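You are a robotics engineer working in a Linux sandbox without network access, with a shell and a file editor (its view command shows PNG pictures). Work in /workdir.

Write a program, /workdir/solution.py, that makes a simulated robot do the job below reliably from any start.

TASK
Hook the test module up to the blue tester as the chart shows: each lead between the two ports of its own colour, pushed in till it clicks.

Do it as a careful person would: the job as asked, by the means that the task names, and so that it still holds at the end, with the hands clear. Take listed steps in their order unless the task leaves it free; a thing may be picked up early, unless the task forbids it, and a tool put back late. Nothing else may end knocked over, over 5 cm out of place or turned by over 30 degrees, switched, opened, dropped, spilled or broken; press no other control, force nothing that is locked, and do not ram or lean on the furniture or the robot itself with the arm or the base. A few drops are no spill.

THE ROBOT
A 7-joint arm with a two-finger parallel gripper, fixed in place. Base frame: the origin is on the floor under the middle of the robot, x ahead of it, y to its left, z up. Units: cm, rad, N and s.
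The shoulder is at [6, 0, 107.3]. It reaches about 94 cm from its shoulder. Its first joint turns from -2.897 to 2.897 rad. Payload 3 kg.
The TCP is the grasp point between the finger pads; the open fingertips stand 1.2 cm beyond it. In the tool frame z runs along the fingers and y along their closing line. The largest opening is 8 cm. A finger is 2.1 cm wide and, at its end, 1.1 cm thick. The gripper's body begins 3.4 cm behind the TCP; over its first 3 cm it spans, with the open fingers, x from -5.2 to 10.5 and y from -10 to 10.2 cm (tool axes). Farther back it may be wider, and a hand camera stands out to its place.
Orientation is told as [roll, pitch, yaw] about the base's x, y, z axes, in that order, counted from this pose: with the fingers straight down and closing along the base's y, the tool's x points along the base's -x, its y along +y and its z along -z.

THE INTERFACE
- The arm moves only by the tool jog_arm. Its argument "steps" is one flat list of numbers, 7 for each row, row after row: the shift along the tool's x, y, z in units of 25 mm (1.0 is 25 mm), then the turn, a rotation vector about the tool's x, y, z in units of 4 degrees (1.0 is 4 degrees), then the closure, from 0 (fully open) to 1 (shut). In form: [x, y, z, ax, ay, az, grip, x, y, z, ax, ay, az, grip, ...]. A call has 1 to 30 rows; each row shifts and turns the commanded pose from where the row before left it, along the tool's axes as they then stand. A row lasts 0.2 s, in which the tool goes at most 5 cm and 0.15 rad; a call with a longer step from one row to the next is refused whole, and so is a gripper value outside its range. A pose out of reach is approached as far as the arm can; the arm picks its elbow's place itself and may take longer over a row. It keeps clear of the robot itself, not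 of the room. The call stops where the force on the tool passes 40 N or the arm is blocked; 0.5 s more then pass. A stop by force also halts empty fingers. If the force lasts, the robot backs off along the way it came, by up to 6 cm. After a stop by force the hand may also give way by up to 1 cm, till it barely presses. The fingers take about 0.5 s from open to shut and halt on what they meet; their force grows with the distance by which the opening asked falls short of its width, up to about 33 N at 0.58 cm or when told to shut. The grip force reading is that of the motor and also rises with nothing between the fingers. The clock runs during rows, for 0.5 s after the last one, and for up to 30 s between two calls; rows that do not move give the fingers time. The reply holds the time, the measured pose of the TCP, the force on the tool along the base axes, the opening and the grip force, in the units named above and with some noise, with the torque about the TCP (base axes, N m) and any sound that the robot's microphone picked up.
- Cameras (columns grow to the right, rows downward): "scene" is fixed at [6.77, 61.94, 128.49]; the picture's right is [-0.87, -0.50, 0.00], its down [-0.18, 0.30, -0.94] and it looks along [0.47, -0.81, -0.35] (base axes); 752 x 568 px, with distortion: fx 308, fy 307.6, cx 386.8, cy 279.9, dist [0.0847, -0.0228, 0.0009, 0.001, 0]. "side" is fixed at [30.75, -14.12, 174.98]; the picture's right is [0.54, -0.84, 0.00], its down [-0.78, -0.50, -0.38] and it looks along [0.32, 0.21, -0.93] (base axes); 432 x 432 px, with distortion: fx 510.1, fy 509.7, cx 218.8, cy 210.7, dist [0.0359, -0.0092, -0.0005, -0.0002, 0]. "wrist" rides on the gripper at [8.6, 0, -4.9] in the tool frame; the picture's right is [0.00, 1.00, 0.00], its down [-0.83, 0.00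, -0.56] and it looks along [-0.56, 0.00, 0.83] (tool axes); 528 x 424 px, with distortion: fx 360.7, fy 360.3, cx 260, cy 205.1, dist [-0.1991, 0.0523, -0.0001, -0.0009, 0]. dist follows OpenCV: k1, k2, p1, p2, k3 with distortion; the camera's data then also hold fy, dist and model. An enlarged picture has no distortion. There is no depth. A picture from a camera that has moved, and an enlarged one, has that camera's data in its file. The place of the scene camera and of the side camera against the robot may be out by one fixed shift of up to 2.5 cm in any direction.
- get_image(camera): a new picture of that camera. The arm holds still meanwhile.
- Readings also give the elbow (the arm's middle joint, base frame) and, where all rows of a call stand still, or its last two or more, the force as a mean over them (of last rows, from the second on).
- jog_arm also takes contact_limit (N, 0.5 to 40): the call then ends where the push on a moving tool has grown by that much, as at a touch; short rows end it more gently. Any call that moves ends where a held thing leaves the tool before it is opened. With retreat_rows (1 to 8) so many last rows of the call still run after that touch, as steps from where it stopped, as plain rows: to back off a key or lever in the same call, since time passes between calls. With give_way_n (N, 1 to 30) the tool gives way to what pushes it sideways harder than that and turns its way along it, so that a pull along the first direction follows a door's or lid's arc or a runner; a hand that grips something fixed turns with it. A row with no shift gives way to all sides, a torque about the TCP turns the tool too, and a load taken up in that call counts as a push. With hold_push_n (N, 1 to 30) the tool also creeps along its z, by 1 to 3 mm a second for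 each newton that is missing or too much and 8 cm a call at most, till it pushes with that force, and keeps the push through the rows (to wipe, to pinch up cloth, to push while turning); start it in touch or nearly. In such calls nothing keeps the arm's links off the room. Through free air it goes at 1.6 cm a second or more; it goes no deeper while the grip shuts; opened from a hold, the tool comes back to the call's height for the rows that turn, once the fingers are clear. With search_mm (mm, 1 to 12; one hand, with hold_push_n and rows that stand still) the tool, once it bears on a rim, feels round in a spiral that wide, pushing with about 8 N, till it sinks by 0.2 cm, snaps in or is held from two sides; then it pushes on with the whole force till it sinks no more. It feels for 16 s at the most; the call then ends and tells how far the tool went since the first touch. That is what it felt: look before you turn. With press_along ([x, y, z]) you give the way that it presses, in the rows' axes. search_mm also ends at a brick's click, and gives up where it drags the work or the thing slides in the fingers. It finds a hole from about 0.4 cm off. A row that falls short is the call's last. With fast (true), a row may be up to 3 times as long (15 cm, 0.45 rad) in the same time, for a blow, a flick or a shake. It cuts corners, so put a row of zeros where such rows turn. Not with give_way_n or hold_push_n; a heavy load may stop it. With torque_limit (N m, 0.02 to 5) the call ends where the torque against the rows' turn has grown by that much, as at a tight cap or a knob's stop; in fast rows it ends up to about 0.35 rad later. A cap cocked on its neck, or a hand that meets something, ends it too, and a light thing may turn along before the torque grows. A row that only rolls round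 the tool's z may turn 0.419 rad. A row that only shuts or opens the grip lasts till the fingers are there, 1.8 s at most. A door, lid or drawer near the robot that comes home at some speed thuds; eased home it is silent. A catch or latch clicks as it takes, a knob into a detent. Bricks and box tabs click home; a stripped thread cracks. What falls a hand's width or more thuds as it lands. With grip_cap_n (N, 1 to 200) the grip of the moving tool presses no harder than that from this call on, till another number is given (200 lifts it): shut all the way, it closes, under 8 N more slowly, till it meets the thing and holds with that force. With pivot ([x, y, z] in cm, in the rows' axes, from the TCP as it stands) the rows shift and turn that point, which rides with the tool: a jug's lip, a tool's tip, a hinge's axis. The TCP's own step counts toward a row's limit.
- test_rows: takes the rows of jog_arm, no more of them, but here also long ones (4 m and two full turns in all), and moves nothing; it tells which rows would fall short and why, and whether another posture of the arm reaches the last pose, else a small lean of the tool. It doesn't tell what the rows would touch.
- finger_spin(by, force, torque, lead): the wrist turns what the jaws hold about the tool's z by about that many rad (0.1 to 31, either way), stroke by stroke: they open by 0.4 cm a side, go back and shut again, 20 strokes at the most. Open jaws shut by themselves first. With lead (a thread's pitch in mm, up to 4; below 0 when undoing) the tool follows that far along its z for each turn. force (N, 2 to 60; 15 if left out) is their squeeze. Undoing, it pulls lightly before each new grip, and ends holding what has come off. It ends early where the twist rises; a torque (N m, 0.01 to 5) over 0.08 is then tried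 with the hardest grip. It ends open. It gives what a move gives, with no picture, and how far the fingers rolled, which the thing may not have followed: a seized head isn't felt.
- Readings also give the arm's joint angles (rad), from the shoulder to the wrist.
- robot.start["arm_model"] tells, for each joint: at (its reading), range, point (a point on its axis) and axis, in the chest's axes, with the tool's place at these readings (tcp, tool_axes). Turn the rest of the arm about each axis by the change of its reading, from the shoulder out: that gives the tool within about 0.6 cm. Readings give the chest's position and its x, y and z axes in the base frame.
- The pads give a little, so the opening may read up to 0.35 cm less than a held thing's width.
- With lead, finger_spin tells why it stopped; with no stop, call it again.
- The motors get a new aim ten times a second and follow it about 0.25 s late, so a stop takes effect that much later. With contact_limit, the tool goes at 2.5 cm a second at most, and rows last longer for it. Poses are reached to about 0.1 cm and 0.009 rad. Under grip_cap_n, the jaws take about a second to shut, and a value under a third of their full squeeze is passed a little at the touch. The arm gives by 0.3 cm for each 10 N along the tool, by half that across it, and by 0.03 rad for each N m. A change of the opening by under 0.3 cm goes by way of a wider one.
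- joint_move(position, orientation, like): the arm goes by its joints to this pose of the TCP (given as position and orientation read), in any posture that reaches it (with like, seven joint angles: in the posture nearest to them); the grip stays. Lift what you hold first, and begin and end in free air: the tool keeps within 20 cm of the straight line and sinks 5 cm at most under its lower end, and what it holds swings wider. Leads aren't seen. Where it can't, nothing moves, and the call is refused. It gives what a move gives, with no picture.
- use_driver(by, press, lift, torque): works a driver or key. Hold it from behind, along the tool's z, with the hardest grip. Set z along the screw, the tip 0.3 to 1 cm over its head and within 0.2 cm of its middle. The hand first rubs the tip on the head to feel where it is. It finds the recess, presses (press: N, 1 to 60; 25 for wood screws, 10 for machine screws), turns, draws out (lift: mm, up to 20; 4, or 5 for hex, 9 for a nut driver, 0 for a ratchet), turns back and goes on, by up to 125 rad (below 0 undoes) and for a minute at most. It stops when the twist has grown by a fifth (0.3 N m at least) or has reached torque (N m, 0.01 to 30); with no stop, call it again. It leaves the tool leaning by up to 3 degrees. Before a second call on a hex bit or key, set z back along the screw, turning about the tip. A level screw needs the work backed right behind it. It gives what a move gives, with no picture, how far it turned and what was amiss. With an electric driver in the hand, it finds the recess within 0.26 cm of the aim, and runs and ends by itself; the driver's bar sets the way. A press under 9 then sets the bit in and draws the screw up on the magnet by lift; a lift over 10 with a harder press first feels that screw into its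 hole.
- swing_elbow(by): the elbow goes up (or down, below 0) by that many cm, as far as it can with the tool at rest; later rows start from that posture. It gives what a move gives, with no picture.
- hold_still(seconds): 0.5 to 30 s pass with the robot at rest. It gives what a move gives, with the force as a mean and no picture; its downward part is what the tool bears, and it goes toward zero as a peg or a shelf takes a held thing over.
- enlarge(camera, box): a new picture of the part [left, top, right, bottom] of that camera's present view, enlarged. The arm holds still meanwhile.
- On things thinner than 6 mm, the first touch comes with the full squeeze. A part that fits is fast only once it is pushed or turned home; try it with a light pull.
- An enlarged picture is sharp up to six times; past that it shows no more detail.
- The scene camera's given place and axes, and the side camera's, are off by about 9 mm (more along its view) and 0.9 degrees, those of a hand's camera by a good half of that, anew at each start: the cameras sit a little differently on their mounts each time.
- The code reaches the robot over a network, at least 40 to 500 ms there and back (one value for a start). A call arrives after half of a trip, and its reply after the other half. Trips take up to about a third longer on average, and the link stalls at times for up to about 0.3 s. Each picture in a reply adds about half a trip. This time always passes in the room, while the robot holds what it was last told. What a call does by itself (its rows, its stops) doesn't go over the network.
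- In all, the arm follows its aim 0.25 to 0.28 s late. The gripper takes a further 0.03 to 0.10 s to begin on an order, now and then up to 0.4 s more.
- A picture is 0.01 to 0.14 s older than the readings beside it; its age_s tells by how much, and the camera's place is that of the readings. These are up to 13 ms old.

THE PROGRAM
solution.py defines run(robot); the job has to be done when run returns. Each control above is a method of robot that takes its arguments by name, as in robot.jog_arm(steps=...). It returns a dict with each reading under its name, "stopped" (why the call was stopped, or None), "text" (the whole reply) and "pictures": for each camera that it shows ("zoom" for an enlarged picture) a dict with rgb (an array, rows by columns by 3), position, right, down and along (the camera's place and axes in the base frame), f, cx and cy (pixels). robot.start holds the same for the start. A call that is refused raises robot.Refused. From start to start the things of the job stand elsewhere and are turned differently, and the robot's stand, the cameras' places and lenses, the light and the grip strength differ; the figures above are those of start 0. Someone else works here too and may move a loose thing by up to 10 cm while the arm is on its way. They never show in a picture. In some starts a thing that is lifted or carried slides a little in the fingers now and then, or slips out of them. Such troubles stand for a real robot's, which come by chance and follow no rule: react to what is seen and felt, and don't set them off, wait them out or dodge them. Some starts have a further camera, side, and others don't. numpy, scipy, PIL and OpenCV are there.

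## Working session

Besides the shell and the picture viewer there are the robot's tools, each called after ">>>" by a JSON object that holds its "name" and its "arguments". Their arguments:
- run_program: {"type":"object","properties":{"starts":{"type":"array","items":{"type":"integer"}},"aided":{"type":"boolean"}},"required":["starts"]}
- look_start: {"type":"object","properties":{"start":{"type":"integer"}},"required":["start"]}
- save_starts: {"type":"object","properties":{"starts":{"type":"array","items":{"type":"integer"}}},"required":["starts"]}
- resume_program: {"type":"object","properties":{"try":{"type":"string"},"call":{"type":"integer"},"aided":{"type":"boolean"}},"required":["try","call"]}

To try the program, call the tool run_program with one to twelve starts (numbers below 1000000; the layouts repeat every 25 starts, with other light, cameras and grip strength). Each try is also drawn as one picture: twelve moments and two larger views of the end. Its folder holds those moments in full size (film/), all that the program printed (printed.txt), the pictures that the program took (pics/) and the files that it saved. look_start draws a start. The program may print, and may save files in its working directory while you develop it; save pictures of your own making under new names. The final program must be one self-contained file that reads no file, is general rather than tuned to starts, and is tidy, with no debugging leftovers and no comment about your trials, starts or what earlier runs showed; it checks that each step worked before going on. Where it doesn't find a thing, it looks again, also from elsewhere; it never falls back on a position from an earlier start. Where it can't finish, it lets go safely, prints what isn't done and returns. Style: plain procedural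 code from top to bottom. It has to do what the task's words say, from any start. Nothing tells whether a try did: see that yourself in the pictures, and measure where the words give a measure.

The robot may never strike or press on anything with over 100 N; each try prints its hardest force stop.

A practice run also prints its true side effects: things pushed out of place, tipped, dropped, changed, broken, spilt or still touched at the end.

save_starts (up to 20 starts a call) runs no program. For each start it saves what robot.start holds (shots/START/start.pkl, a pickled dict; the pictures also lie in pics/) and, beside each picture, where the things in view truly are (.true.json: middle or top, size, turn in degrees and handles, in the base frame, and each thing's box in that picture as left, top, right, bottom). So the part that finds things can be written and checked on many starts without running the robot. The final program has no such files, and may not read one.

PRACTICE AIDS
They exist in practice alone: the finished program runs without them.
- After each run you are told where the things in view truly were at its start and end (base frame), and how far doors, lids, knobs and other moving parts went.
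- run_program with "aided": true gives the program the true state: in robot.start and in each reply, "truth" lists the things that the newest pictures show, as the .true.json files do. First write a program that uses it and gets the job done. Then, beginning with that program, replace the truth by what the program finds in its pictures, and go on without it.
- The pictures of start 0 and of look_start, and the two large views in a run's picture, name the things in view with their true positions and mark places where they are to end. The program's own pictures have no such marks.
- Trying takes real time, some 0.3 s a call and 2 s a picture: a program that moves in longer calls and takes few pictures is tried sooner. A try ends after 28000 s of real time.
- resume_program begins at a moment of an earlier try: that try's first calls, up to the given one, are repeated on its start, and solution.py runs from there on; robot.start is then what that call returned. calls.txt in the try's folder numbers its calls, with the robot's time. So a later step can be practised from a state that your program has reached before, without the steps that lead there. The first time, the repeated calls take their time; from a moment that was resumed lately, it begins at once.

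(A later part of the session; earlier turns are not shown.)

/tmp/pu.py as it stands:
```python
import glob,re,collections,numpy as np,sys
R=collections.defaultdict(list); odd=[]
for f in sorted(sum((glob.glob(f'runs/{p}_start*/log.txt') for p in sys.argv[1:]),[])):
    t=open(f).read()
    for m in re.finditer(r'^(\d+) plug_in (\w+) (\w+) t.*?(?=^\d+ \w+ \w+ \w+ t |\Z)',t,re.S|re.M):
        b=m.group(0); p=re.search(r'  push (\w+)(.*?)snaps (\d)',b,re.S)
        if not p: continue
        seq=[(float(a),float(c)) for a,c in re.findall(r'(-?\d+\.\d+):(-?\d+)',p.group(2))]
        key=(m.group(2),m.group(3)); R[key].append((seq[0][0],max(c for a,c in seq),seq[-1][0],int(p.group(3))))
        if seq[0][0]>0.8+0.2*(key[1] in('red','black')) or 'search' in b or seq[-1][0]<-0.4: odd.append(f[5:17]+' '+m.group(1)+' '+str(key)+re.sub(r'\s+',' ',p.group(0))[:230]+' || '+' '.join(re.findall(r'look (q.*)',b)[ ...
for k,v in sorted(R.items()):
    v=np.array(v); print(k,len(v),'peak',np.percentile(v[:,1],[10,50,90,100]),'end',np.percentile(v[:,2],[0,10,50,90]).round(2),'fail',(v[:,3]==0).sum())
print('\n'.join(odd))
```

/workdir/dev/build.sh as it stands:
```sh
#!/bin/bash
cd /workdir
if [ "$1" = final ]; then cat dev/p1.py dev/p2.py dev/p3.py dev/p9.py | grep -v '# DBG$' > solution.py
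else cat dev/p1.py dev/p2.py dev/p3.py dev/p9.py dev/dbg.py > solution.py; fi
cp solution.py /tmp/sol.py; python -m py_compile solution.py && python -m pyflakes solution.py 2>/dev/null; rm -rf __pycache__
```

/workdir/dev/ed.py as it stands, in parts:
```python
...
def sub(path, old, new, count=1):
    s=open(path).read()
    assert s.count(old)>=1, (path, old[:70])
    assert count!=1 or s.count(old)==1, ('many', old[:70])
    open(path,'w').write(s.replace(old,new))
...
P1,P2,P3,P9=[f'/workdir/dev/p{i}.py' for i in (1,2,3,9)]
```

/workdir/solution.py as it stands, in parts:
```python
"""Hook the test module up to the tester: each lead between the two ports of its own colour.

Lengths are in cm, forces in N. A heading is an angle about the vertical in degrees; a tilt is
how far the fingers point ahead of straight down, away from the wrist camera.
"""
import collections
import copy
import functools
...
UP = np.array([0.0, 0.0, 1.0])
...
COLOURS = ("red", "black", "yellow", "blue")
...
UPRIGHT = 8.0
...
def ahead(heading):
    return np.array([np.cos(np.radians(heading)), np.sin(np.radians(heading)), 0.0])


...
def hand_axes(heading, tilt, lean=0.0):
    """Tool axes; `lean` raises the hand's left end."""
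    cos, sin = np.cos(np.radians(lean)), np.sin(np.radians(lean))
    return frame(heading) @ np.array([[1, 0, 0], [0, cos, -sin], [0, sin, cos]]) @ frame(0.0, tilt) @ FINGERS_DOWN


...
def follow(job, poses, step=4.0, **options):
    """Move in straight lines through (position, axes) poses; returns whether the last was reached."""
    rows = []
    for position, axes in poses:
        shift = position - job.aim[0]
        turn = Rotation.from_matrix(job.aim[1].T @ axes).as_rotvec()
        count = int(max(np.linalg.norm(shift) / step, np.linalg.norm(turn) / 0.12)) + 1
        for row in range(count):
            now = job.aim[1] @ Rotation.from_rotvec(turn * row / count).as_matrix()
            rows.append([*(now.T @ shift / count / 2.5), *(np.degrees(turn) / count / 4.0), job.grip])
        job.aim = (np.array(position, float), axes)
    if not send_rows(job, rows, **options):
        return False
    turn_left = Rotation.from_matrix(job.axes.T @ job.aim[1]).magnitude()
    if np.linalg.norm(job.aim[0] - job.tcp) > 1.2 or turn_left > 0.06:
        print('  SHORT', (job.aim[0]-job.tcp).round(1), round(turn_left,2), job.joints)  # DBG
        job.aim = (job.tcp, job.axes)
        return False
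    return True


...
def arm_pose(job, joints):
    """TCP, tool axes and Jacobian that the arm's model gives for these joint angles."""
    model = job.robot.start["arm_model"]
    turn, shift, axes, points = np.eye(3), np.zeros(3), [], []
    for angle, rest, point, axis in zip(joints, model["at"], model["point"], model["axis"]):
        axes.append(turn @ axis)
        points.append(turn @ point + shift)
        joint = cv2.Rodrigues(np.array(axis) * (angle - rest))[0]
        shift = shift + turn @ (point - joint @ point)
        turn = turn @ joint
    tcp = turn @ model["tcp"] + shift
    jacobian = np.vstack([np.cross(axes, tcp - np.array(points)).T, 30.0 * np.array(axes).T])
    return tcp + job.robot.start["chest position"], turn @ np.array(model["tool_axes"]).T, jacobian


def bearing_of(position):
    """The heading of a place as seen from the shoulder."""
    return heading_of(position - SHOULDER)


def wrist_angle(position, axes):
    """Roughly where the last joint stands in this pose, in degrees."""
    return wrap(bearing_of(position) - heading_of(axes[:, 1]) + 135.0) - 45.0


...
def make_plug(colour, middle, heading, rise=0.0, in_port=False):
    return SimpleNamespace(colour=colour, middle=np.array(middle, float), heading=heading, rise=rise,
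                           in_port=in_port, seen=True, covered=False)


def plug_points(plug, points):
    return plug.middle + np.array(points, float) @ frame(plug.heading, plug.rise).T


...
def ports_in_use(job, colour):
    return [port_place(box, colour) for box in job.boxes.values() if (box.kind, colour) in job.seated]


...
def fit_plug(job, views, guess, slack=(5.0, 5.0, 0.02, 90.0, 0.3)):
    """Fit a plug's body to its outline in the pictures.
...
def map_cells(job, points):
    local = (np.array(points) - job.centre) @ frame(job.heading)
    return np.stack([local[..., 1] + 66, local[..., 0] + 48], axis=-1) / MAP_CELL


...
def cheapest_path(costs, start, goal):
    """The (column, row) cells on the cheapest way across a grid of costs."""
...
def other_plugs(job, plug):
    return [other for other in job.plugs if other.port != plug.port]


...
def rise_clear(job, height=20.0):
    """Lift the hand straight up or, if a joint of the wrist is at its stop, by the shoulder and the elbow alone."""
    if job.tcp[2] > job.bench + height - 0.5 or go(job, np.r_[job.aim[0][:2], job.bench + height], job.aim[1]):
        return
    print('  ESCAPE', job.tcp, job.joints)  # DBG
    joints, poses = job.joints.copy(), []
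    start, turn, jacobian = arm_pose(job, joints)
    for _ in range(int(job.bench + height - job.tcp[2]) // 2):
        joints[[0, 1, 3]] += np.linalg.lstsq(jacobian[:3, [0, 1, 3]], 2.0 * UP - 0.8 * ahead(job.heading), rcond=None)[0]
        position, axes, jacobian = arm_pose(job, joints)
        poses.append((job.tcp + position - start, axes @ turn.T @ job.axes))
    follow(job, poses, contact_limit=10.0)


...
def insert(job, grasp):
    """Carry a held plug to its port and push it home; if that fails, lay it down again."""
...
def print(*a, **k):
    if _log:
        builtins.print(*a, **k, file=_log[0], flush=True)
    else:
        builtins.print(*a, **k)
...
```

```bash
cd /workdir; cat dev/p2.py
```

```text
# ---------------------------------------------------------------- finding the plugs

def sample(image, pixels):
    """Values of an image at fractional (column, row) places; 0 outside it."""
    return ndimage.map_coordinates(image, [pixels[..., 1], pixels[..., 0]], order=1, mode="constant")


def make_plug(colour, middle, heading, rise=0.0, in_port=False):
    return SimpleNamespace(colour=colour, middle=np.array(middle, float), heading=heading, rise=rise,
                           in_port=in_port, seen=True, covered=False)


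def plug_points(plug, points):
    return plug.middle + np.array(points, float) @ frame(plug.heading, plug.rise).T


def seated_plug(job, kind, colour):
    box = job.boxes[kind]
    plug = make_plug(colour, port_place(box, colour) - BODY_LENGTH / 2 * ahead(box.heading), box.heading, in_port=True)
    plug.port = (kind, colour)
    return plug


def ports_in_use(job, colour):
    return [port_place(box, colour) for box in job.boxes.values() if (box.kind, colour) in job.seated]


def plug_block(plug):
    """A plug with its pin and boot as a block: (middle, axes, low corner, high corner)."""
    radius = BODY_RADIUS[plug.colour]
    tail = BOOT_LENGTH + 0.7 * plug.in_port
    return (plug.middle, frame(plug.heading), np.array([-BODY_LENGTH / 2 - tail, -radius, -radius]),
            np.array([BODY_LENGTH / 2 + PIN_LENGTH[plug.colour], radius, radius]))


def body_and_pin(plug):
    """A loose plug as two blocks; its boot gives way and is left out."""
    middle, axes, low, high = plug_block(plug)
    return [(middle, axes, low + [0.8, 0.0, 0.0], np.r_[BODY_LENGTH / 2, high[1:]]),
            (middle, axes, np.array([0.0, -0.45, -0.3]), np.array([high[0], 0.45, 0.3]))]


def box_block(box):
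    size = BOX_KINDS[box.kind]
    return (box.middle, frame(box.heading), np.array([0.0, -size["width"] / 2, -PORT_HEIGHT]),
            np.array([size["depth"], size["width"] / 2, size["height"] - PORT_HEIGHT]))


def fixed_blocks(job):
    """The boxes and the plugs that sit in them."""
    return [box_block(box) for box in job.boxes.values()] + [plug_block(seated_plug(job, *port)) for port in job.seated]


def body_corners(colour):
    turn = np.radians(np.arange(22.5, 360, 45))
    radius = BODY_RADIUS[colour] / np.cos(np.radians(22.5))
    half = BODY_LENGTH / 2
    rings = ((-half, 0.76), (-half + 0.3, 1.0), (half - 0.1, 1.0), (half, 0.92))
    return np.array([[x, radius * scale * np.cos(a), radius * scale * np.sin(a)] for x, scale in rings for a in turn])


def outline_edges(job, view, plug, reach):
    """Points on the outline of a plug's body, each with its outward normal in the picture and
    the pixel within `reach` where its colour ends; also the share of points that found one."""
    corners = body_corners(plug.colour)
    pixels = project(view, job.mount, plug_points(plug, corners))
    hull = cv2.convexHull(pixels.astype(np.float32), returnPoints=False)[:, 0]
    scale = view.lens[0, 0] / np.linalg.norm(plug.middle - view.place)
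    points, normals = [], []
    for a, b in zip(hull, np.roll(hull, -1)):
        edge = pixels[b] - pixels[a]
        normal = np.array([edge[1], -edge[0]]) / (np.linalg.norm(edge) + 1e-9)
        normal *= np.sign(normal @ (pixels[a] - pixels.mean(0)))
        count = int(np.linalg.norm(edge) / scale / 0.2 + 0.5)
        for share in (np.arange(count) + 0.5) / max(count, 1):
            points.append(corners[a] + share * (corners[b] - corners[a]))
            normals.append(normal)
    if not points:
        return np.zeros((0, 3)), np.zeros((0, 2)), np.zeros((0, 2)), 0.0
    points, normals = np.array(points), np.array(normals)
    spots = project(view, job.mount, plug_points(plug, points))
    tail = project(view, job.mount, plug_points(plug, [[-BODY_LENGTH / 2 - x, 0, 0] for x in (0.1, 0.5, 1.0, 1.6)]))
    open_side = np.linalg.norm(spots[:, None] - tail, axis=2).min(1) > 0.68 * scale
    if plug.in_port:
        open_side &= points[:, 0] < 0.7
    points, normals, spots = points[open_side], normals[open_side], spots[open_side]
    offsets = np.linspace(-1, 1, 25) * max(reach * scale, 2.0)
    profile = sample(view.maps[plug.colour], spots[:, None] + offsets[:, None] * normals[:, None]) - 0.5
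    falls = (profile[:, :-1] > 0) & (profile[:, 1:] <= 0)
    nearest = np.where(falls, np.abs(offsets[:-1] + offsets[1:]), np.inf).argmin(1)
    each = np.arange(len(spots))
    inner, outer = profile[each, nearest], profile[each, nearest + 1]
    depth = offsets[nearest] + (offsets[1] - offsets[0]) * inner / np.maximum(inner - outer, 1e-6)
    edges = spots + depth[:, None] * normals
    rows, columns = view.bench.shape
    found = falls.any(1) & (edges > 1.5).all(1) & (edges < [columns - 2.5, rows - 2.5]).all(1)
    share = np.sum(found & (np.abs(depth) < 0.1 * scale + 0.7)) / max(len(spots), 1)
    return points[found], normals[found], edges[found], share


def fit_plug(job, views, guess, slack=(5.0, 5.0, 0.02, 90.0, 0.3)):
    """Fit a plug's body to its outline in the pictures.

    `slack` says how far it may well be from the guess: ahead, left, up, in heading and in rise.
    The result's quality is the share of its outline that lies on an edge, in the worst picture.
    """
    axes = frame(guess.heading)

    def moved(values):
        return make_plug(guess.colour, guess.middle + axes @ values[:3], guess.heading + values[3],
                         guess.rise + values[4], guess.in_port)

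    def errors(values):
        plug = moved(values)
        parts = [values / slack]
        for view, (points, normals, edges, _) in zip(views, found):
            gap = np.sum((project(view, job.mount, plug_points(plug, points)) - edges) * normals, axis=1)
            gap *= np.linalg.norm(guess.middle - view.place) / view.lens[0, 0] / 0.08
            parts.append(0.5 * gap / (1 + gap * gap) ** 0.3)
        return np.concatenate(parts)

    values = np.zeros(5)
    for reach in (0.8, 0.6, 0.4, 0.25):
        found = [outline_edges(job, view, moved(values), reach) for view in views]
        values = least_squares(errors, values, x_scale=[0.1, 0.1, 0.1, 3, 3], max_nfev=6).x
    plug = moved(values)
    plug.quality = min(outline_edges(job, view, plug, 0.25)[3] for view in views)
    return plug


def port_is_empty(job, view, port):
    """Whether the picture shows the whole ring of this port, or the bench where the rear of its plug would be."""
    body = [[x, y, 0.0] for x in (-1.4, -0.9, -0.4) for y in (-0.4, 0.0, 0.4)]
    pixels = project(view, job.mount, plug_points(seated_plug(job, *port), body))
    rings = [(match.kind, match.colour) for match in match_discs(job, view, 0.4)]
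    return port in rings or sample(view.bench, pixels).mean() > 0.5


def is_home(job, view, home):
    """Whether the picture shows a plug where it would be if pushed fully into its port."""
    plug = fit_plug(job, [view], home, (1.0, 0.1, 0.1, 1.0, 1.0))
    print(f'  check {home.port[0][0]}-{home.colour} q{plug.quality:.2f} out {(home.middle - plug.middle) @ ahead(home.heading):.2f}')  # DBG
    return plug.quality > 0.75 and -0.4 < (home.middle - plug.middle) @ ahead(home.heading) < 0.3


def find_plug_standing_out(job, views, home):
    """A plug that the pictures show part way out of its port, or drooping from it; else None."""
    guesses = [make_plug(home.colour, plug_points(home, [-0.6, 0.0, -0.035 * rise]), home.heading, rise, True)
               for rise in (0.0, 15.0, 30.0)]
    plug = max((fit_plug(job, views[-3:], guess, (1.0, 1.0, 1.0, 15.0, 15.0)) for guess in guesses),
               key=lambda fit: fit.quality)
    plug.port = home.port
    print(f'  doubt {home.port} q{plug.quality:.2f} {((plug.middle - home.middle) @ frame(home.heading)).round(2)} h{plug.heading - home.heading:.0f} r{plug.rise:.0f}')  # DBG
    return plug if plug.quality > 0.6 and np.linalg.norm(plug.middle - home.middle) > 0.35 else None


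def locate_port(job, view, kind, colour):
    """Where a picture shows a port of a box that has slid a little, by the plug in it or else by its ring; or None."""
    box = job.boxes[kind]
    if (kind, colour) in job.seated:
        home = seated_plug(job, kind, colour)
        guesses = [make_plug(colour, plug_points(home, [x, 0.0, 0.0]), box.heading, in_port=True) for x in (0.0, 0.7, 1.4)]
        plug = max((fit_plug(job, [view], guess, (1.0, 1.0, 0.02, 5.0, 0.5)) for guess in guesses), key=lambda fit: fit.quality)
        return plug.middle + BODY_LENGTH / 2 * ahead(box.heading) if plug.quality > 0.7 else None
    for match in match_discs(job, view, 3.0):
        if (match.kind, match.colour) == (kind, colour):
            place, (line,) = sight_lines(view, job.mount, [match.middle])
            return place + line * (box.middle[2] - place[2]) / line[2]
    return None


def find_box_again(job, kind):
    """Measure a box anew that may have slid under a push."""
    box = job.boxes[kind]
    offsets = [BOX_KINDS[kind]["ports"][colour] for colour in BRIGHT_COLOURS]
    for left, tilt in ((0, -10), (5, -4), (-5, -4), (0, -16), (0, 4)):
        view = look_at(job, box.middle + left * leftward(box.heading), box.heading, tilt, 32.0, travel)
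        places = [view and locate_port(job, view, kind, colour) for colour in BRIGHT_COLOURS]
        print('  again', [p if p is None else ((p - port_place(box, c)) @ frame(box.heading)).round(2) for p, c in zip(places, BRIGHT_COLOURS)])  # DBG
        if all(place is not None for place in places):
            slope, middle = np.polyfit(offsets, places, 1)
            if np.abs(places - middle - np.outer(offsets, slope)).max() < 0.3:
                update_box(job, SimpleNamespace(kind=kind, middle=middle, heading=heading_of(slope) - 90.0), 0.3)
                return


def tail_evidence(job, view, plug):
    """How much the picture shows a boot and a lead behind this plug rather than in front of it."""
    evidence = 0.0
    for way in (-1, 1):
        def seen(image, distances, height):
            points = [[way * (BODY_LENGTH / 2 + x), y, height] for x in distances for y in (-0.2, 0.0, 0.2)]
            return sample(image, project(view, job.mount, plug_points(plug, points))).reshape(-1, 3)
        evidence -= way * (seen(view.maps["black"], (0.5, 0.7, 0.9), 0.35).mean()
                           + seen(view.maps[plug.colour], (1.5, 1.9, 2.3), 0.0).max(1).mean())
    return evidence


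def open_bench(job, view):
    """Mask of the pixels that show the bench top or something loose on it."""
    outlines = cv2.findContours(cv2.erode((view.bench > 0.5).astype(np.uint8), np.ones((5, 5), np.uint8)),
                                cv2.RETR_EXTERNAL, cv2.CHAIN_APPROX_SIMPLE)[0]
    outlines = [outline for outline in outlines if cv2.contourArea(outline) > 600]
    mask = np.zeros(view.bench.shape, np.uint8)
    if outlines:
        cv2.fillConvexPoly(mask, cv2.convexHull(np.vstack(outlines)), 1)
    rows, columns = np.mgrid[0:mask.shape[0]:2, 0:mask.shape[1]:2]
    place, lines = sight_lines(view, job.mount, np.c_[columns.ravel(), rows.ravel()])
    hidden = lines[:, 2] > -0.1
    for middle, axes, low, high in fixed_blocks(job):
        start, way = (place - middle) @ axes, lines @ axes + 1e-9
        first, second = (low - 0.2 - start) / way, (high + 0.2 - start) / way
        enter, leave = np.minimum(first, second).max(1), np.maximum(first, second).min(1)
        hidden |= (enter < leave) & (leave > 0)
    hidden = cv2.resize(hidden.reshape(rows.shape).astype(np.uint8), mask.shape[::-1], interpolation=cv2.INTER_NEAREST)
    for side in (-1, 1):
        finger = [[x, side * (view.opening / 2 + y), z] for x in (-1.4, 1.4) for y, z in ((-0.3, 1.5), (1.5, 1.5), (-0.3, -3.4), (3.0, -3.4))]
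        pixels = project(view, job.mount, view.tcp + np.array(finger) @ view.tool.T)
        cv2.fillConvexPoly(mask, cv2.convexHull(pixels.astype(np.int32)), 0)
    return mask * (1 - hidden)


def map_points(job, height):
    """The cells of the bench map, which lies in front of the boxes, as places in the room."""
    forward, left = np.meshgrid(np.arange(-48, 16, MAP_CELL), np.arange(-66, 66, MAP_CELL), indexing="ij")
    return job.centre + forward[..., None] * ahead(job.heading) + left[..., None] * leftward(job.heading) + height * UP


def map_cells(job, points):
    local = (np.array(points) - job.centre) @ frame(job.heading)
    return np.stack([local[..., 1] + 66, local[..., 0] + 48], axis=-1) / MAP_CELL


def on_map(job, image, points):
    return sample(image, map_cells(job, points))


def flatten(job, view, height):
    """The picture's colour maps, and how well each cell is seen, laid on a level plane."""
    points = map_points(job, height)
    pixels = project(view, job.mount, points).astype(np.float32)
    layers = {name: cv2.remap(image.astype(np.float32) * view.usable, pixels, None, cv2.INTER_LINEAR)
              for name, image in {**view.leads, "bench": view.bench, "seen": view.usable}.items()}
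    offset = points - view.place
    distance = np.linalg.norm(offset, axis=2)
    layers["seen"] = (layers["seen"] > 0.99) * (offset @ view.axes[:, 2] > 0.6 * distance) / distance
    return layers


def is_covered(job, view, plug):
    """Whether a lead of another colour lies across the plug's body or pin."""
    radius = BODY_RADIUS[plug.colour]
    top = [[x, y, radius] for x in np.arange(-1.3, 1.4, 0.2) for y in (-0.3, 0.0, 0.3)]
    pixels = project(view, job.mount, plug_points(plug, top))
    own = sample(view.maps[plug.colour], pixels)
    other = np.max([sample(view.maps[colour], pixels) for colour in COLOURS if colour != plug.colour], axis=0)
    return bool(np.sum((own < 0.4) & (other > 0.6)) >= 4)


def find_plugs(job, view, colours):
    """The loose plugs of these colours that one picture shows."""
    layers = flatten(job, view, 1.0)
    points = map_points(job, 1.0)
    plugs = []
    for colour in colours:
        solid = ((layers[colour] > 0.5) & (layers["seen"] > 0)).astype(np.uint8)
        bridged = cv2.morphologyEx(solid, cv2.MORPH_CLOSE, cv2.getStructuringElement(cv2.MORPH_ELLIPSE, (9, 9)))
        solid |= bridged & (layers["bench"] < 0.5)
        thickness = cv2.distanceTransform(solid, cv2.DIST_L2, 5) * MAP_CELL
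        cores, count = ndimage.label(thickness > 0.62 * BODY_RADIUS[colour] + 0.05)
        for core in range(1, count + 1):
            cells = points[cores == core]
            if not 12 <= len(cells) <= 600:
                continue
            middle = cells.mean(0)
            middle[2] = job.bench + BODY_RADIUS[colour]
            longest = heading_of(np.linalg.svd(cells - cells.mean(0), full_matrices=False)[2][0])
            fits = []
            for turns in ((0, 180), (45, 90, 135, 225, 270, 315)):
                if not any(fit.quality > 0.7 for fit in fits):
                    fits += [fit_plug(job, [view], make_plug(colour, middle, longest + turn)) for turn in turns]
            for fit in fits:
                fit.tail = tail_evidence(job, view, fit)
            plug = max(fits, key=lambda fit: fit.quality + 0.25 * fit.tail)
            if plug.quality > 0.5 and plug.tail > 0:
                plug.score = plug.quality + 0.25 * plug.tail - 0.005 * np.linalg.norm(plug.middle - view.place)
                plug.covered = is_covered(job, view, plug)
                plugs.append(plug)
    return plugs


def map_hanging_leads(job, views, colour):
    """Map of where a lead may hang in the air on its way down from a port."""
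    ground = map_points(job, 0.0)[::2, ::2]
    hanging = np.zeros(ground.shape[:2], np.float32)
    ports = ports_in_use(job, colour)
    if ports:
        distance = np.min([np.linalg.norm((ground - port)[..., :2], axis=2) for port in ports], axis=0)
        for height in np.arange(1.0, 5.3, 0.5):
            near = (distance < 27.0 - 3.2 * height) & (distance > 12.0 - 3.0 * height)
            shown, denied = 0.0, 0.0
            for view in views:
                pixels = project(view, job.mount, ground[near] + height * UP)
                usable = sample(view.usable, pixels)
                shown = np.maximum(shown, usable * sample(view.leads[colour], pixels))
                denied = np.maximum(denied, usable * sample(view.bare, pixels))
            hanging[near] = np.maximum(hanging[near], shown * (1 - denied))
    hanging = cv2.morphologyEx(hanging, cv2.MORPH_CLOSE, np.ones((3, 3)))
    return cv2.resize(hanging, job.map["seen"].shape[::-1])


def read_bench(job, views):
    """Merge pictures into maps of the leads and a list of the loose plugs; returns whether all were found."""
    wanted = {colour: sum((kind, colour) not in job.seated for kind in BOX_KINDS) for colour in COLOURS}
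    for view in views:
        if not hasattr(view, "plugs"):
            view.usable = open_bench(job, view).astype(np.float32)
            view.leads = {**view.maps, "black": cv2.morphologyEx(view.maps["black"], cv2.MORPH_OPEN, np.ones((3, 3)))}
            view.bare = cv2.erode(view.bench.astype(np.float32), np.ones((3, 3)))
            view.flat = flatten(job, view, 0.3)
            view.plugs = find_plugs(job, view, [colour for colour in COLOURS if wanted[colour]])
    nearest = np.argmax([view.flat["seen"] for view in views], axis=0)
    job.map = {name: np.choose(nearest, [view.flat[name] for view in views]) for name in views[0].flat}
    hanging = {colour: map_hanging_leads(job, views, colour) for colour in COLOURS}
    job.others_lying, job.others_hanging = ({colour: np.max([maps[other] for other in COLOURS if other != colour], axis=0)
                                             for colour in COLOURS} for maps in (job.map, hanging))
    top = np.zeros(job.map["seen"].shape, np.uint8)
    cv2.fillConvexPoly(top, cv2.convexHull(cv2.findNonZero((job.map["seen"] > 0).astype(np.uint8))), 1)
    job.inland = cv2.distanceTransform(top, cv2.DIST_L2, 5) * MAP_CELL
    job.plugs = []
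    for plug in sorted((plug for view in views for plug in view.plugs), key=lambda plug: -plug.score):
        same = [other for other in job.plugs if other.colour == plug.colour]
        if len(same) < wanted[plug.colour] and all(np.linalg.norm(other.middle - plug.middle) > 2.0 for other in same):
            job.plugs.append(plug)
    return len(job.plugs) == sum(wanted.values())


def map_box_feet(job):
    """Map of the strip along the front of each box, where a lead is lost in its shadow."""
    feet = np.zeros(job.inland.shape, np.uint8)
    for box in job.boxes.values():
        half = BOX_KINDS[box.kind]["width"] / 2
        ends = map_cells(job, box.middle + np.array([[-0.4, -half, 0.0], [-0.4, half, 0.0]]) @ frame(box.heading).T)
        cv2.line(feet, *ends.round().astype(int).tolist(), 1, 4)
    return feet


def cheapest_path(costs, start, goal):
    """The (column, row) cells on the cheapest way across a grid of costs."""
    flat, width = costs.ravel(), costs.shape[1]
    steps = {1: 1.0, width - 1: 1.4, width: 1.0, width + 1: 1.4}
    graph = sparse.diags([(flat[:-step] + flat[step:]) * length for step, length in steps.items()], list(steps))
    first, last = (np.ravel_multi_index(np.round(cell[::-1]).astype(int), costs.shape, mode="clip") for cell in (start, goal))
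    onward = dijkstra(graph.tocsr(), directed=False, indices=last, return_predecessors=True)[1]
    path = [first]
    while path[-1] != last:
        path.append(onward[path[-1]])
    return np.stack(np.unravel_index(path, costs.shape)[::-1], axis=1)


def boot_end(plug):
    return plug.middle - (BODY_LENGTH / 2 + BOOT_LENGTH) * ahead(plug.heading)


def trace_lead(job, plug):
    """Places one cm apart along the lead, from a plug's boot on, each with the lead's heading there.

    The lead is taken to run to its other end along its own colour or, failing that, where it may be hidden:
    over the edge of the bench, under something else, at the foot of a box or in the air below a port.
    """
    points = map_points(job, plug.middle[2] - job.bench)[::2, ::2]
    own = cv2.GaussianBlur(job.map[plug.colour], (0, 0), 1.0)[::2, ::2]
    own[np.linalg.norm(points - plug.middle, axis=2) < BODY_LENGTH / 2] = 0.0
    hidden = np.max([1.0 - job.map["bench"], map_box_feet(job), 6.0 * (job.inland < 0.3)], axis=0)[::2, ::2]
    anchors = ports_in_use(job, plug.colour)
    for anchor in anchors:
        hidden[np.linalg.norm(points - anchor, axis=2) < 14.0] = 1.0
    ends = anchors + [boot_end(other) for other in job.plugs if other.colour == plug.colour and other is not plug]
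    start = boot_end(plug) - 0.3 * ahead(plug.heading)
    cells = cheapest_path(1.0 / (0.02 + own ** 2 + 0.04 * hidden), *map_cells(job, [start, (ends + [job.centre])[0]]) / 2)
    line = ndimage.gaussian_filter1d(points[cells[:, 1], cells[:, 0]], 2.0, axis=0, mode="nearest")
    line = np.vstack([boot_end(plug), line])
    along = np.r_[0.0, np.cumsum(np.linalg.norm(np.diff(line, axis=0), axis=1))]
    places = np.stack([np.interp(np.arange(0.0, np.clip(along[-1], 2.0, 45.0)), along, part) for part in line.T], axis=1)
    return [(place, heading_of(way)) for place, way in zip(places, np.gradient(places, axis=0))]


def guess_plug(job, colour):
    """A stand-in for a plug that is out of sight, put where its lead was seen last, or None."""
    lead = cv2.dilate(job.map[colour], np.ones((3, 3)))[::3, ::3] > 0.5
    pieces, count = ndimage.label(cv2.dilate(lead.astype(np.uint8), np.ones((7, 7))))
    if not count:
        return None
    near = pieces == np.bincount(pieces[lead]).argmax()
    lead &= near
    points = map_points(job, BODY_RADIUS[colour])[::3, ::3]
    other_ends = [plug.middle for plug in job.plugs if plug.colour == colour] + ports_in_use(job, colour)
    distance = np.where(lead, np.linalg.norm(points - (other_ends + [job.centre])[0], axis=2), np.inf)
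    reached, steps = distance == distance.min(), np.zeros(lead.shape)
    for _ in range(300):
        steps += ~reached
        reached = ndimage.binary_dilation(reached, mask=near)
    end, before = (points[lead & (steps >= steps[lead].max() - span)].mean(0) for span in (2, 14))
    heading = heading_of(end - before)
    plug = make_plug(colour, end - BODY_LENGTH / 2 * ahead(heading), heading)
    plug.seen = False
    return plug
```

```bash
cd /workdir; ls runs | tail -15; grep -n -B8 -A6 'search' runs/027_*709*/log.txt | cut -c1-400; python /tmp/pu.py 027 | tail -30
```

```text
025_start7
026_start18
026_start7
027_start700
027_start701
027_start702
027_start705
027_start706
027_start709
027_start710
027_start711
027_start712
027_start713
027_start715
027_start716
54-  rake end [-0.15  0.08 -0.  ] False [0.4, 0.9, -0.2]
55-   pl t-red 0.0+2.2   sh t-red 2.1+2.7
56-8 plug_in tester red t 478.0 4 / 4
57-  look q1.00 d[-0.06 -0.04 -0.  ] h-0.6 r-0.0
58-  look q1.00 d[-0.05 -0.04  0.02] h-0.7 r-1.1
59-  grip 1.9 [0.08 0.02 0.06] F[-0.3, 0.8, 0.8] c2.2 body1 turn 0 tilt 30.0 op 3.8 cov False
60-  carry h0.0 True None 1.91 F[0.9, 0.3, -0.5] q[ 1.7  0.5 -1.   2.5 -0.3  0.3  1.7]
61-  carry h0.0 True None 1.88 F[-0.1, 0.3, -0.3] q[ 1.   0.5 -0.2  2.3 -0.2 -0.2  0.3]
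62:  push False 0.65:2 0.41:3 0.29:4 0.07:4 -0.05:2 -0.10:6 -0.15:8 -0.20:11 -0.29:16 -0.29:16 -0.32:21 M[-0.01 -0.43 -0.11]  search [0.36 0.23 0.08] op 1.88 -0.37:12 -0.41:18 -0.42:19 -0.68:18 -0.69:23 -1.00:19 -1.03:20  STOP {} stopped in row 1: the force on the tool passed its limit at 40 N (the readings are from after the stop); the commanded pose is now the measured one [46.83 48.99 79.94] [ 
63- snaps 1
64-  again [array([ 0.61,  0.4 , -0.  ]), array([-0.04,  0.36,  0.  ]), array([0.28, 0.37, 0.  ])]
65-  MOVED namespace(kind='tester', middle=array([55.98395636, 42.15226936, 78.88776213]), heading=43.3714470540244) namespace(kind='tester', middle=array([56.04911592, 41.68316255, 78.88783013]), heading=np.float64(45.04146665471763))
66-   sh t-yellow 1.5+2.9   ra t-yellow 2.9+1.6
67-9 shift tester yellow t 575.7 3 / 3
68-  look q1.00 d[-0.07 -0.05 -0.  ] h0.6 r-0.1
('module', 'black') 12 peak [13.  14.  16.9 17. ] end [-0.18 -0.04  0.12  0.17] fail 0
('module', 'blue') 12 peak [ 8.1 10.  10.  11. ] end [0.03 0.04 0.11 0.24] fail 0
('module', 'red') 12 peak [13.  14.  15.9 17. ] end [-0.09 -0.06 -0.    0.09] fail 0
('module', 'yellow') 12 peak [ 6.2  9.  10.  11. ] end [-0.16 -0.07  0.06  0.66] fail 0
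('tester', 'black') 12 peak [14.  15.  15.9 16. ] end [-0.18 -0.15 -0.1   0.16] fail 0
('tester', 'blue') 12 peak [ 9. 10. 10. 12.] end [-0.12 -0.07  0.06  0.17] fail 0
('tester', 'red') 12 peak [14.1 16.  17.  23. ] end [-1.03 -0.06 -0.01  0.14] fail 0
('tester', 'yellow') 12 peak [ 8.1 10.  11.  12. ] end [-0.03 -0.01  0.09  0.17] fail 0
027_start700 6 ('module', 'blue') push True 1.00:-1 M[-0.03 -0.04 0.03] search [-0.08 0.03 -0.01] op 1.55 snaps 1 || q1.00 d[ 0.23  0.03 -0.1 ] h2.4 r-3.3 grip 1.56 [ 0.05 -0.03  0.04] F[0.6, -1.1, -0.8] c0.0 body1 turn 0 tilt 20.0 op 3.5 cov False
027_start701 15 ('tester', 'yellow') push True 0.82:-2 0.82:2 0.81:5 M[ 0.04 -0. 0.05] search [-0.28 0.05 0.08] op 1.54 snaps 1 || q1.00 d[ 0.01 -0.   -0.07] h1.3 r-1.0 grip 1.56 [-0.04  0.06  0.08] F[0.1, 0.6, 1.3] c1.3 body1 turn 16 tilt 30.0 op 4.2 cov False
027_start702 8 ('tester', 'red') push True 1.50:2 M[-0.01 -0.01 0.01] search [-0.5 0.12 -0.16] op 1.89 0.50:8 0.50:10 0.48:12 0.44:14 0.34:16 0.18:15 -0.01:16 snaps 1 || q1.00 d[ 0.07 -0.02 -0.02] h-1.3 r-1.8 grip 1.89 [ 0.05  0.02 -0.03] F[0.0, 0.3, 1.2] c0.2 body1 turn 0 tilt 30.0 op 3.8 cov False
027_start709 8 ('tester', 'red') push False 0.65:2 0.41:3 0.29:4 0.07:4 -0.05:2 -0.10:6 -0.15:8 -0.20:11 -0.29:16 -0.29:16 -0.32:21 M[-0.01 -0.43 -0.11] search [0.36 0.23 0.08] op 1.88 -0.37:12 -0.41:18 -0.42:19 -0.68:18 -0.69:23 -1.00:19 -1.03:20 STOP {} stoppe || q1.00 d[-0.05 -0.04  0.02] h-0.7 r-1.1 grip 1.9 [0.08 0.02 0.06] F[-0.3, 0.8, 0.8] c2.2 body1 turn 0 tilt 30.0 op 3.8 cov False
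027_start710 15 ('tester', 'blue') push False 0.78:8 M[-0.03 0.07 -0.02] search [-0.32 -0.05 0.05] op 1.56 snaps 1 || q1.00 d[ 0.19  0.   -0.09] h-0.6 r-3.1 grip 1.56 [-0.   -0.06  0.  ] F[0.3, 0.5, 0.3] c1.5 body1 turn 8 tilt 30.0 op 3.8 cov False
027_start711 4 ('module', 'yellow') push False 0.70:6 M[-0. 0.05 -0.04] search [-0.12 0.05 0.02] op 1.55 snaps 1 || q1.00 d[ 0.08  0.03 -0.04] h-0.7 r-1.7 grip 1.56 [ 0.01 -0.    0.07] F[0.2, -0.9, 0.4] c2.2 body1 turn -8 tilt 30.0 op 3.8 cov False
027_start715 1 ('module', 'yellow') push False 0.70:5 M[ 0. 0.01 -0.06] search [-0.1 -0.01 0.02] op 1.56 snaps 1 || q1.00 d[ 0.07  0.05 -0.1 ] h0.4 r-1.7 grip 1.56 [-0.12 -0.02  0.08] F[0.3, 1.1, 0.0] c0.0 body1 turn 0 tilt 20.0 op 3.5 cov False
```

```bash
cd /workdir; dev/build.sh final; wc -l solution.py; awk 'length>120{print FILENAME": "FNR": "length}' solution.py | wc -l; awk 'length>120{print FNR": "length": "$0}' solution.py; python -m pyflakes solution.py; grep -n 'DBG\|print(' solution.py; for n in $(grep -o '^def [a-z_]*' solution.py | cut -c5-); do c=$(grep -c "\b$n\b" solution.py); [ $c -lt 2 ] && echo unused $n; done; for n in $(grep -o '^[A-Z_]* =' solution.py | cut -d' ' -f1); do c=$(grep -c "\b$n\b" solution.py); [ $c -lt 2 ] && echo unused $n; done
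```

```text
1917 solution.py
24
193: 123:     joints = np.array([np.radians(bearing_of(position)), 0.6, 0.0, 1.9, 0.0, 0.6, np.radians(wrist_angle(position, axes))])
604: 123:         guesses = [make_plug(colour, plug_points(home, [x, 0.0, 0.0]), box.heading, in_port=True) for x in (0.0, 0.7, 1.4)]
605: 128:         plug = max((fit_plug(job, [view], guess, (1.0, 1.0, 0.02, 5.0, 0.5)) for guess in guesses), key=lambda fit: fit.quality)
658: 142:         finger = [[x, side * (view.opening / 2 + y), z] for x in (-1.4, 1.4) for y, z in ((-0.3, 1.5), (1.5, 1.5), (-0.3, -3.4), (3.0, -3.4))]
766: 122:     job.others_lying, job.others_hanging = ({colour: np.max([maps[other] for other in COLOURS if other != colour], axis=0)
794: 126:     first, last = (np.ravel_multi_index(np.round(cell[::-1]).astype(int), costs.shape, mode="clip") for cell in (start, goal))
821: 122:     cells = cheapest_path(1.0 / (0.02 + own ** 2 + 0.04 * hidden), *map_cells(job, [start, (ends + [job.centre])[0]]) / 2)
825: 121:     places = np.stack([np.interp(np.arange(0.0, np.clip(along[-1], 2.0, 45.0)), along, part) for part in line.T], axis=1)
858: 123:     fingers += [[x, side * (opening / 2 + y), -2.6] for side in (-1, 1) for x in (-1.1, 0.0, 1.1) for y in (3.8, 5.0, 6.2)]
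945: 122:         seatings.append(SimpleNamespace(position=position, axes=axes, cost=0.02 * abs(lean) + 3.0 * max(0.0, 0.7 - room)))
1140: 122:         costs += 0.15 * np.abs(slack - 9.0) if waiting else np.maximum(0.05 * (distance - span), 0.15 * (span - distance))
1269: 125:         grasps = [plan_grasp(job, plug, [grip for grip in grips if (abs(grip.turn) > 90) == flip]) for flip in (False, True)]
1279: 122:     for grasp, inward in itertools.product(sorted(filter(None, grasps), key=lambda grasp: grasp.cost), (-3.0, 3.0, 10.0)):
1283: 130:         lift = [(grasp.position + 25.0 * UP, grasp.axes), (lost.middle + inward * ahead(job.heading) + 4.0 * way + high, upright)]
1285: 124:             poses = lift + [(near - (LEAD_LENGTH - 6.0) * way + high, upright), (near + 8.0 * UP, axes), (near + low, axes)]
1300: 122:     hooks += [(0.08 * abs(index - 3), index, plug.lead[index][1], 0.28) for index in range(1, min(len(plug.lead), 30), 2)]
1315: 125:             track = [place + x * way + y * np.cross(UP, way) for x in np.arange(-3.0, length, 0.5) for y in (-1.2, 0.0, 1.2)]
1331: 128:     strokes = [(cost + 0.005 * abs(turn) + 0.012 * tilt + 0.7 - gap, place, radius + gap, way, across, length + gap, turn, tilt)
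1362: 125:     ends = ports_in_use(job, plug.colour) + [other.middle for other in other_plugs(job, plug) if other.colour == plug.colour]
1383: 121:         joints[[0, 1, 3]] += np.linalg.lstsq(jacobian[:3, [0, 1, 3]], 2.0 * UP - 0.8 * ahead(job.heading), rcond=None)[0]
1494: 122:     """Lift a held plug and take it through poses, or as much higher as the boxes demand; returns whether it got there."""
1613: 125:     follow(job, [(off, job.aim[1]), (off + 7.0 * UP - 5.0 * way, hand_axes(heading, UPRIGHT))], step=1.5, contact_limit=10.0)
1668: 121:     """Fetch a plug that is out of sight: lift its whole lead by the other end, unplugged if need be, and lay it down."""
1706: 124:             plug.zone += [place - max(0.0, GRIP_GAP - gap_to_boxes(job, place)) * ahead(job.heading) for place in plug.zone]
1913:        print("All four leads are plugged in.")
1916:        print(f"Not done ({reason}). Not plugged in: {', '.join(missing) or 'none, but not all checked'}.")
python3.13: No module named pyflakes
```

```bash
cd /workdir; cat > /tmp/lint.py <<'E'
import ast,sys,builtins
src=open(sys.argv[1]).read(); t=ast.parse(src)
names={n.id for n in ast.walk(t) if isinstance(n,ast.Name) and isinstance(n.ctx,ast.Load)}
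top=set(dir(builtins))
for n in t.body:
    if isinstance(n,(ast.Import,ast.ImportFrom)):
        for a in n.names:
            k=(a.asname or a.name).split('.')[0]; top.add(k)
            if k not in names: print('unused import',k)
    elif isinstance(n,(ast.FunctionDef,ast.ClassDef)): top.add(n.name)
    elif isinstance(n,ast.Assign):
        for x in ast.walk(n):
            if isinstance(x,ast.Name) and isinstance(x.ctx,ast.Store): top.add(x.id)
for f in t.body:
    if isinstance(f,ast.FunctionDef):
        st={n.id for n in ast.walk(f) if isinstance(n,ast.Name) and isinstance(n.ctx,ast.Store)}
        st|={a.arg for n in ast.walk(f) if isinstance(n,ast.arguments) for a in n.args+([n.kwarg] if n.kwarg else [])}
        st|={n.name for n in ast.walk(f) if isinstance(n,ast.FunctionDef) and n is not f}
        st|={n.name for n in ast.walk(f) if isinstance(n,ast.ExceptHandler) and n.name}
        ld={n.id for n in ast.walk(f) if isinstance(n,ast.Name) and isinstance(n.ctx,ast.Load)}
        for k in st-ld-{'_'}: print('unused',f.name,k)
        for k in ld-st-top: print('UNDEFINED',f.name,k)
        for k in st&(top-set(dir(builtins))): print('shadows',f.name,k)
sa={n.attr for n in ast.walk(t) if isinstance(n,ast.Attribute) and isinstance(n.ctx,ast.Store)}
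sa|={k.arg for n in ast.walk(t) if isinstance(n,ast.Call) and getattr(n.func,'id','')=='SimpleNamespace' for k in n.keywords}
la={n.attr for n in ast.walk(t) if isinstance(n,ast.Attribute) and isinstance(n.ctx,ast.Load)}
print('attrs never read',sa-la)
E
python /tmp/lint.py solution.py; cat /tmp/ed.py
```

```text
shadows follow shift
shadows arm_pose shift
attrs never read set()
import re
def sub(path, old, new, count=1):
    s=open(path).read()
    assert s.count(old)>=1, (path, old[:70])
    assert count!=1 or s.count(old)==1, ('many', old[:70])
    open(path,'w').write(s.replace(old,new))
def func(path, name, new):
    s=open(path).read()
    m=re.search(rf'^def {name}\(.*?(?=^\n\n(?:def |# -----|@|class )|\Z)', s, re.S|re.M)
    assert m, name
    open(path,'w').write(s[:m.start()]+new.strip('\n')+'\n'+s[m.end():])
P1,P2,P3,P9=[f'/workdir/dev/p{i}.py' for i in (1,2,3,9)]
```

```bash
cd /workdir; cat > /tmp/e1.py <<'E'
import sys; sys.path.insert(0,'/tmp')
from ed import *
sub(P1,"""        shift = position - job.aim[0]
        turn = Rotation.from_matrix(job.aim[1].T @ axes).as_rotvec()
        count = int(max(np.linalg.norm(shift) / step,""","""        way = position - job.aim[0]
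        turn = Rotation.from_matrix(job.aim[1].T @ axes).as_rotvec()
        count = int(max(np.linalg.norm(way) / step,""")
sub(P1,"now.T @ shift / count","now.T @ way / count")
sub(P1,"turn, shift, axes, points = np.eye(3)","turn, offset, axes, points = np.eye(3)")
sub(P1,"turn @ point + shift)","turn @ point + offset)")
sub(P1,"shift = shift + turn @ (point","offset = offset + turn @ (point")
sub(P1,"""model["tcp"] + shift""","""model["tcp"] + offset""")
sub(P1,"""    joints = np.array([np.radians(bearing_of(position)), 0.6, 0.0, 1.9, 0.0, 0.6, np.radians(wrist_angle(position, axes))])
""","""    first, last = np.radians([bearing_of(position), wrist_angle(position, axes)])
    joints = np.array([first, 0.6, 0.0, 1.9, 0.0, 0.6, last])
""")
sub(P2,"""        guesses = [make_plug(colour, plug_points(home, [x, 0.0, 0.0]), box.heading, in_port=True) for x in (0.0, 0.7, 1.4)]
        plug = max((fit_plug(job, [view], guess, (1.0, 1.0, 0.02, 5.0, 0.5)) for guess in guesses), key=lambda fit: fit.quality)
""","""        guesses = [make_plug(colour, plug_points(home, [x, 0.0, 0.0]), box.heading, in_port=True)
                   for x in (0.0, 0.7, 1.4)]
        plug = max((fit_plug(job, [view], guess, (1.0, 1.0, 0.02, 5.0, 0.5)) for guess in guesses),
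                   key=lambda fit: fit.quality)
""")
sub(P2,"""for x in (-1.4, 1.4) for y, z in ((-0.3, 1.5),""","""for x in (-1.4, 1.4)
                  for y, z in ((-0.3, 1.5),""")
sub(P2,"""    job.others_lying, job.others_hanging = ({colour: np.max([maps[other] for other in COLOURS if other != colour], axis=0)
                                             for colour in COLOURS} for maps in (job.map, hanging))
""","""    job.others_lying, job.others_hanging = map_others(job.map), map_others(hanging)
""")
sub(P2,'''def read_bench(job, views):''','''def map_others(maps):
    """For each colour, the maps of all other colours merged into one."""
    return {colour: np.max([maps[other] for other in COLOURS if other != colour], axis=0) for colour in COLOURS}


def read_bench(job, views):''')
sub(P2,"""costs.shape, mode="clip") for cell in (start, goal))""","""costs.shape, mode="clip")
                   for cell in (start, goal))""")
sub(P2,"""    cells = cheapest_path(1.0 / (0.02 + own ** 2 + 0.04 * hidden), *map_cells(job, [start, (ends + [job.centre])[0]]) / 2)
""","""    goal = ends[0] if ends else job.centre
    cells = cheapest_path(1.0 / (0.02 + own ** 2 + 0.04 * hidden), *map_cells(job, [start, goal]) / 2)
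""")
sub(P2,"""    places = np.stack([np.interp(np.arange(0.0, np.clip(along[-1], 2.0, 45.0)), along, part) for part in line.T], axis=1)
""","""    marks = np.arange(0.0, np.clip(along[-1], 2.0, 45.0))
    places = np.stack([np.interp(marks, along, part) for part in line.T], axis=1)
""")
sub(P3,"""    fingers += [[x, side * (opening / 2 + y), -2.6] for side in (-1, 1)""","""    fingers += [[x, side * (opening / 2 + y), -2.6]
                for side in (-1, 1)""")
sub(P3,"""        seatings.append(SimpleNamespace(position=position, axes=axes, cost=0.02 * abs(lean) + 3.0 * max(0.0, 0.7 - room)))
""","""        cost = 0.02 * abs(lean) + 3.0 * max(0.0, 0.7 - room)
        seatings.append(SimpleNamespace(position=position, axes=axes, cost=cost))
""")
sub(P3,"""        costs += 0.15 * np.abs(slack - 9.0) if waiting else np.maximum(0.05 * (distance - span), 0.15 * (span - distance))
""","""        if waiting:
            costs += 0.15 * np.abs(slack - 9.0)
        else:
            costs += np.maximum(0.05 * (distance - span), 0.15 * (span - distance))
""")
sub(P3,"""if (abs(grip.turn) > 90) == flip]) for flip in (False, True)]""","""if (abs(grip.turn) > 90) == flip])
                  for flip in (False, True)]""")
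sub(P3,"""    for grasp, inward in itertools.product(sorted(filter(None, grasps), key=lambda grasp: grasp.cost), (-3.0, 3.0, 10.0)):
""","""    grasps = sorted(filter(None, grasps), key=lambda grasp: grasp.cost)
    for grasp, inward in itertools.product(grasps, (-3.0, 3.0, 10.0)):
""")
sub(P3,"""        lift = [(grasp.position + 25.0 * UP, grasp.axes), (lost.middle""","""        lift = [(grasp.position + 25.0 * UP, grasp.axes),
                (lost.middle""")
sub(P3,"""way + high, upright), (near + 8.0 * UP, axes), (near + low, axes)]""","""way + high, upright),
                            (near + 8.0 * UP, axes), (near + low, axes)]""")
sub(P3,"""plug.lead[index][1], 0.28) for index in""","""plug.lead[index][1], 0.28)
              for index in""")
sub(P3,"""y * np.cross(UP, way) for x in np.arange""","""y * np.cross(UP, way)
                     for x in np.arange""")
sub(P3,"""0.012 * tilt + 0.7 - gap, place, radius + gap,""","""0.012 * tilt + 0.7 - gap,
                place, radius + gap,""")
sub(P3,"""    ends = ports_in_use(job, plug.colour) + [other.middle for other in other_plugs(job, plug) if other.colour == plug.colour]
""","""    ends = ports_in_use(job, plug.colour)
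    ends += [other.middle for other in other_plugs(job, plug) if other.colour == plug.colour]
""")
sub(P3,"""    start, turn, jacobian = arm_pose(job, joints)
    for _ in""","""    start, turn, jacobian = arm_pose(job, joints)
    step = 2.0 * UP - 0.8 * ahead(job.heading)
    for _ in""")
sub(P3,"""[0, 1, 3]], 2.0 * UP - 0.8 * ahead(job.heading), rcond""","""[0, 1, 3]], step, rcond""")
sub(P3,'''"""Lift a held plug and take it through poses, or as much higher as the boxes demand; returns whether it got there."""''',
 '''"""Lift a held plug and take it through poses, higher if the boxes demand it; returns whether it got there."""''')
sub(P3,"""    follow(job, [(off, job.aim[1]), (off + 7.0 * UP - 5.0 * way, hand_axes(heading, UPRIGHT))], step=1.5, contact_limit=10.0)
""","""    poses = [(off, job.aim[1]), (off + 7.0 * UP - 5.0 * way, hand_axes(heading, UPRIGHT))]
    follow(job, poses, step=1.5, contact_limit=10.0)
""")
sub(P3,'''"""Fetch a plug that is out of sight: lift its whole lead by the other end, unplugged if need be, and lay it down."""''',
 '''"""Fetch a plug that is out of sight: lift its lead by the other end, unplugged if need be, and lay it down."""''')
sub(P3,"""* ahead(job.heading) for place in plug.zone]""","""* ahead(job.heading)
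                          for place in plug.zone]""")
sub(P1,'''"""Hook the test module up to the tester: each lead between the two ports of its own colour.

''','''"""Hook the test module up to the tester: each lead between the two ports of its own colour.

The wrist camera measures both boxes by the rings round their ports. Before each move it maps the plugs
and leads on the bench. A plug that can be gripped is pushed into its port until it clicks; one that
cannot is first raked away from a box or laid down in a free place. At the end every port is looked at.

''')
E
python /tmp/e1.py && dev/build.sh final; python /tmp/lint.py solution.py; awk 'length>120{print FNR": "length": "$0}' solution.py; grep -n '#' solution.py | cut -c1-140; grep -n -A1 '^def ' solution.py | grep -v '^--' | paste - - | grep -v '"""' | cut -d: -f2 | cut -d'(' -f1 | tr '\n' ' '
```

```text
attrs never read set()
30:# The two boxes, measured from the middle of their row of ports; ports by their offset to the left.
40:# A plug is an eight-sided body with a pin in front and a black boot behind.
48:# The gripper's body, the camera and the wrist, outlined by edges along the tool's y: (x, z, half length).
55:# Inner ports come first, so that no plug has to be carried round a lead that already hangs from a port.
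59:# The fingertips stay this far above the bench, so that a lead beside a plug is not pinched with it.
61:# A lead that runs along a box can be gripped once it lies this far from it.
63:# The hand is turned at this small tilt, where the wrist is well bent and its joints cannot flip over.
74:# ---------------------------------------------------------------- geometry
104:# ---------------------------------------------------------------- the arm
229:# ---------------------------------------------------------------- the wrist camera
298:# ---------------------------------------------------------------- finding the boxes
450:# ---------------------------------------------------------------- finding the plugs
866:# ---------------------------------------------------------------- room for the hand
936:# ---------------------------------------------------------------- planning
1402:# ---------------------------------------------------------------- handling the plugs
1711:# ---------------------------------------------------------------- the job
def ahead def leftward def heading_of def wrap def take_reading def go def set_opening def develop def ramp def project def sight_lines def port_place def make_plug def plug_points def seated_plug def ports_in_use def box_block def body_corners def map_cells def on_map def boot_end def gap_to_boxes def gap_to_edge def hangs_over_edge def other_plugs def plug_blocks def in_reach def is_waiting def plan_plugging def let_go def is_holding def leave_port def new_job def run 
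```

```bash
cd /workdir; sed -n 444,453p solution.py; dev/build.sh; tail -3 solution.py | cut -c1-80
```

```text
                    if job.matches:
                        adjust(job)
            go(job, job.tcp + 10.0 * UP, job.axes)
        if min(map(rings_seen, kinds)) >= 7 and adjust(job) < 0.6:
            return
    raise GiveUp("the ports could not be measured")
# ---------------------------------------------------------------- finding the plugs

def sample(image, pixels):
    """Values of an image at fractional (column, row) places; 0 outside it."""
    h=lambda m:{k:(v*255).astype(np.uint8) if k!='seen' else v.astype(np.float16
    import gzip
    pickle.dump(dict(mount=job.mount,boxes=job.boxes,seated=job.seated,plugs=job
```

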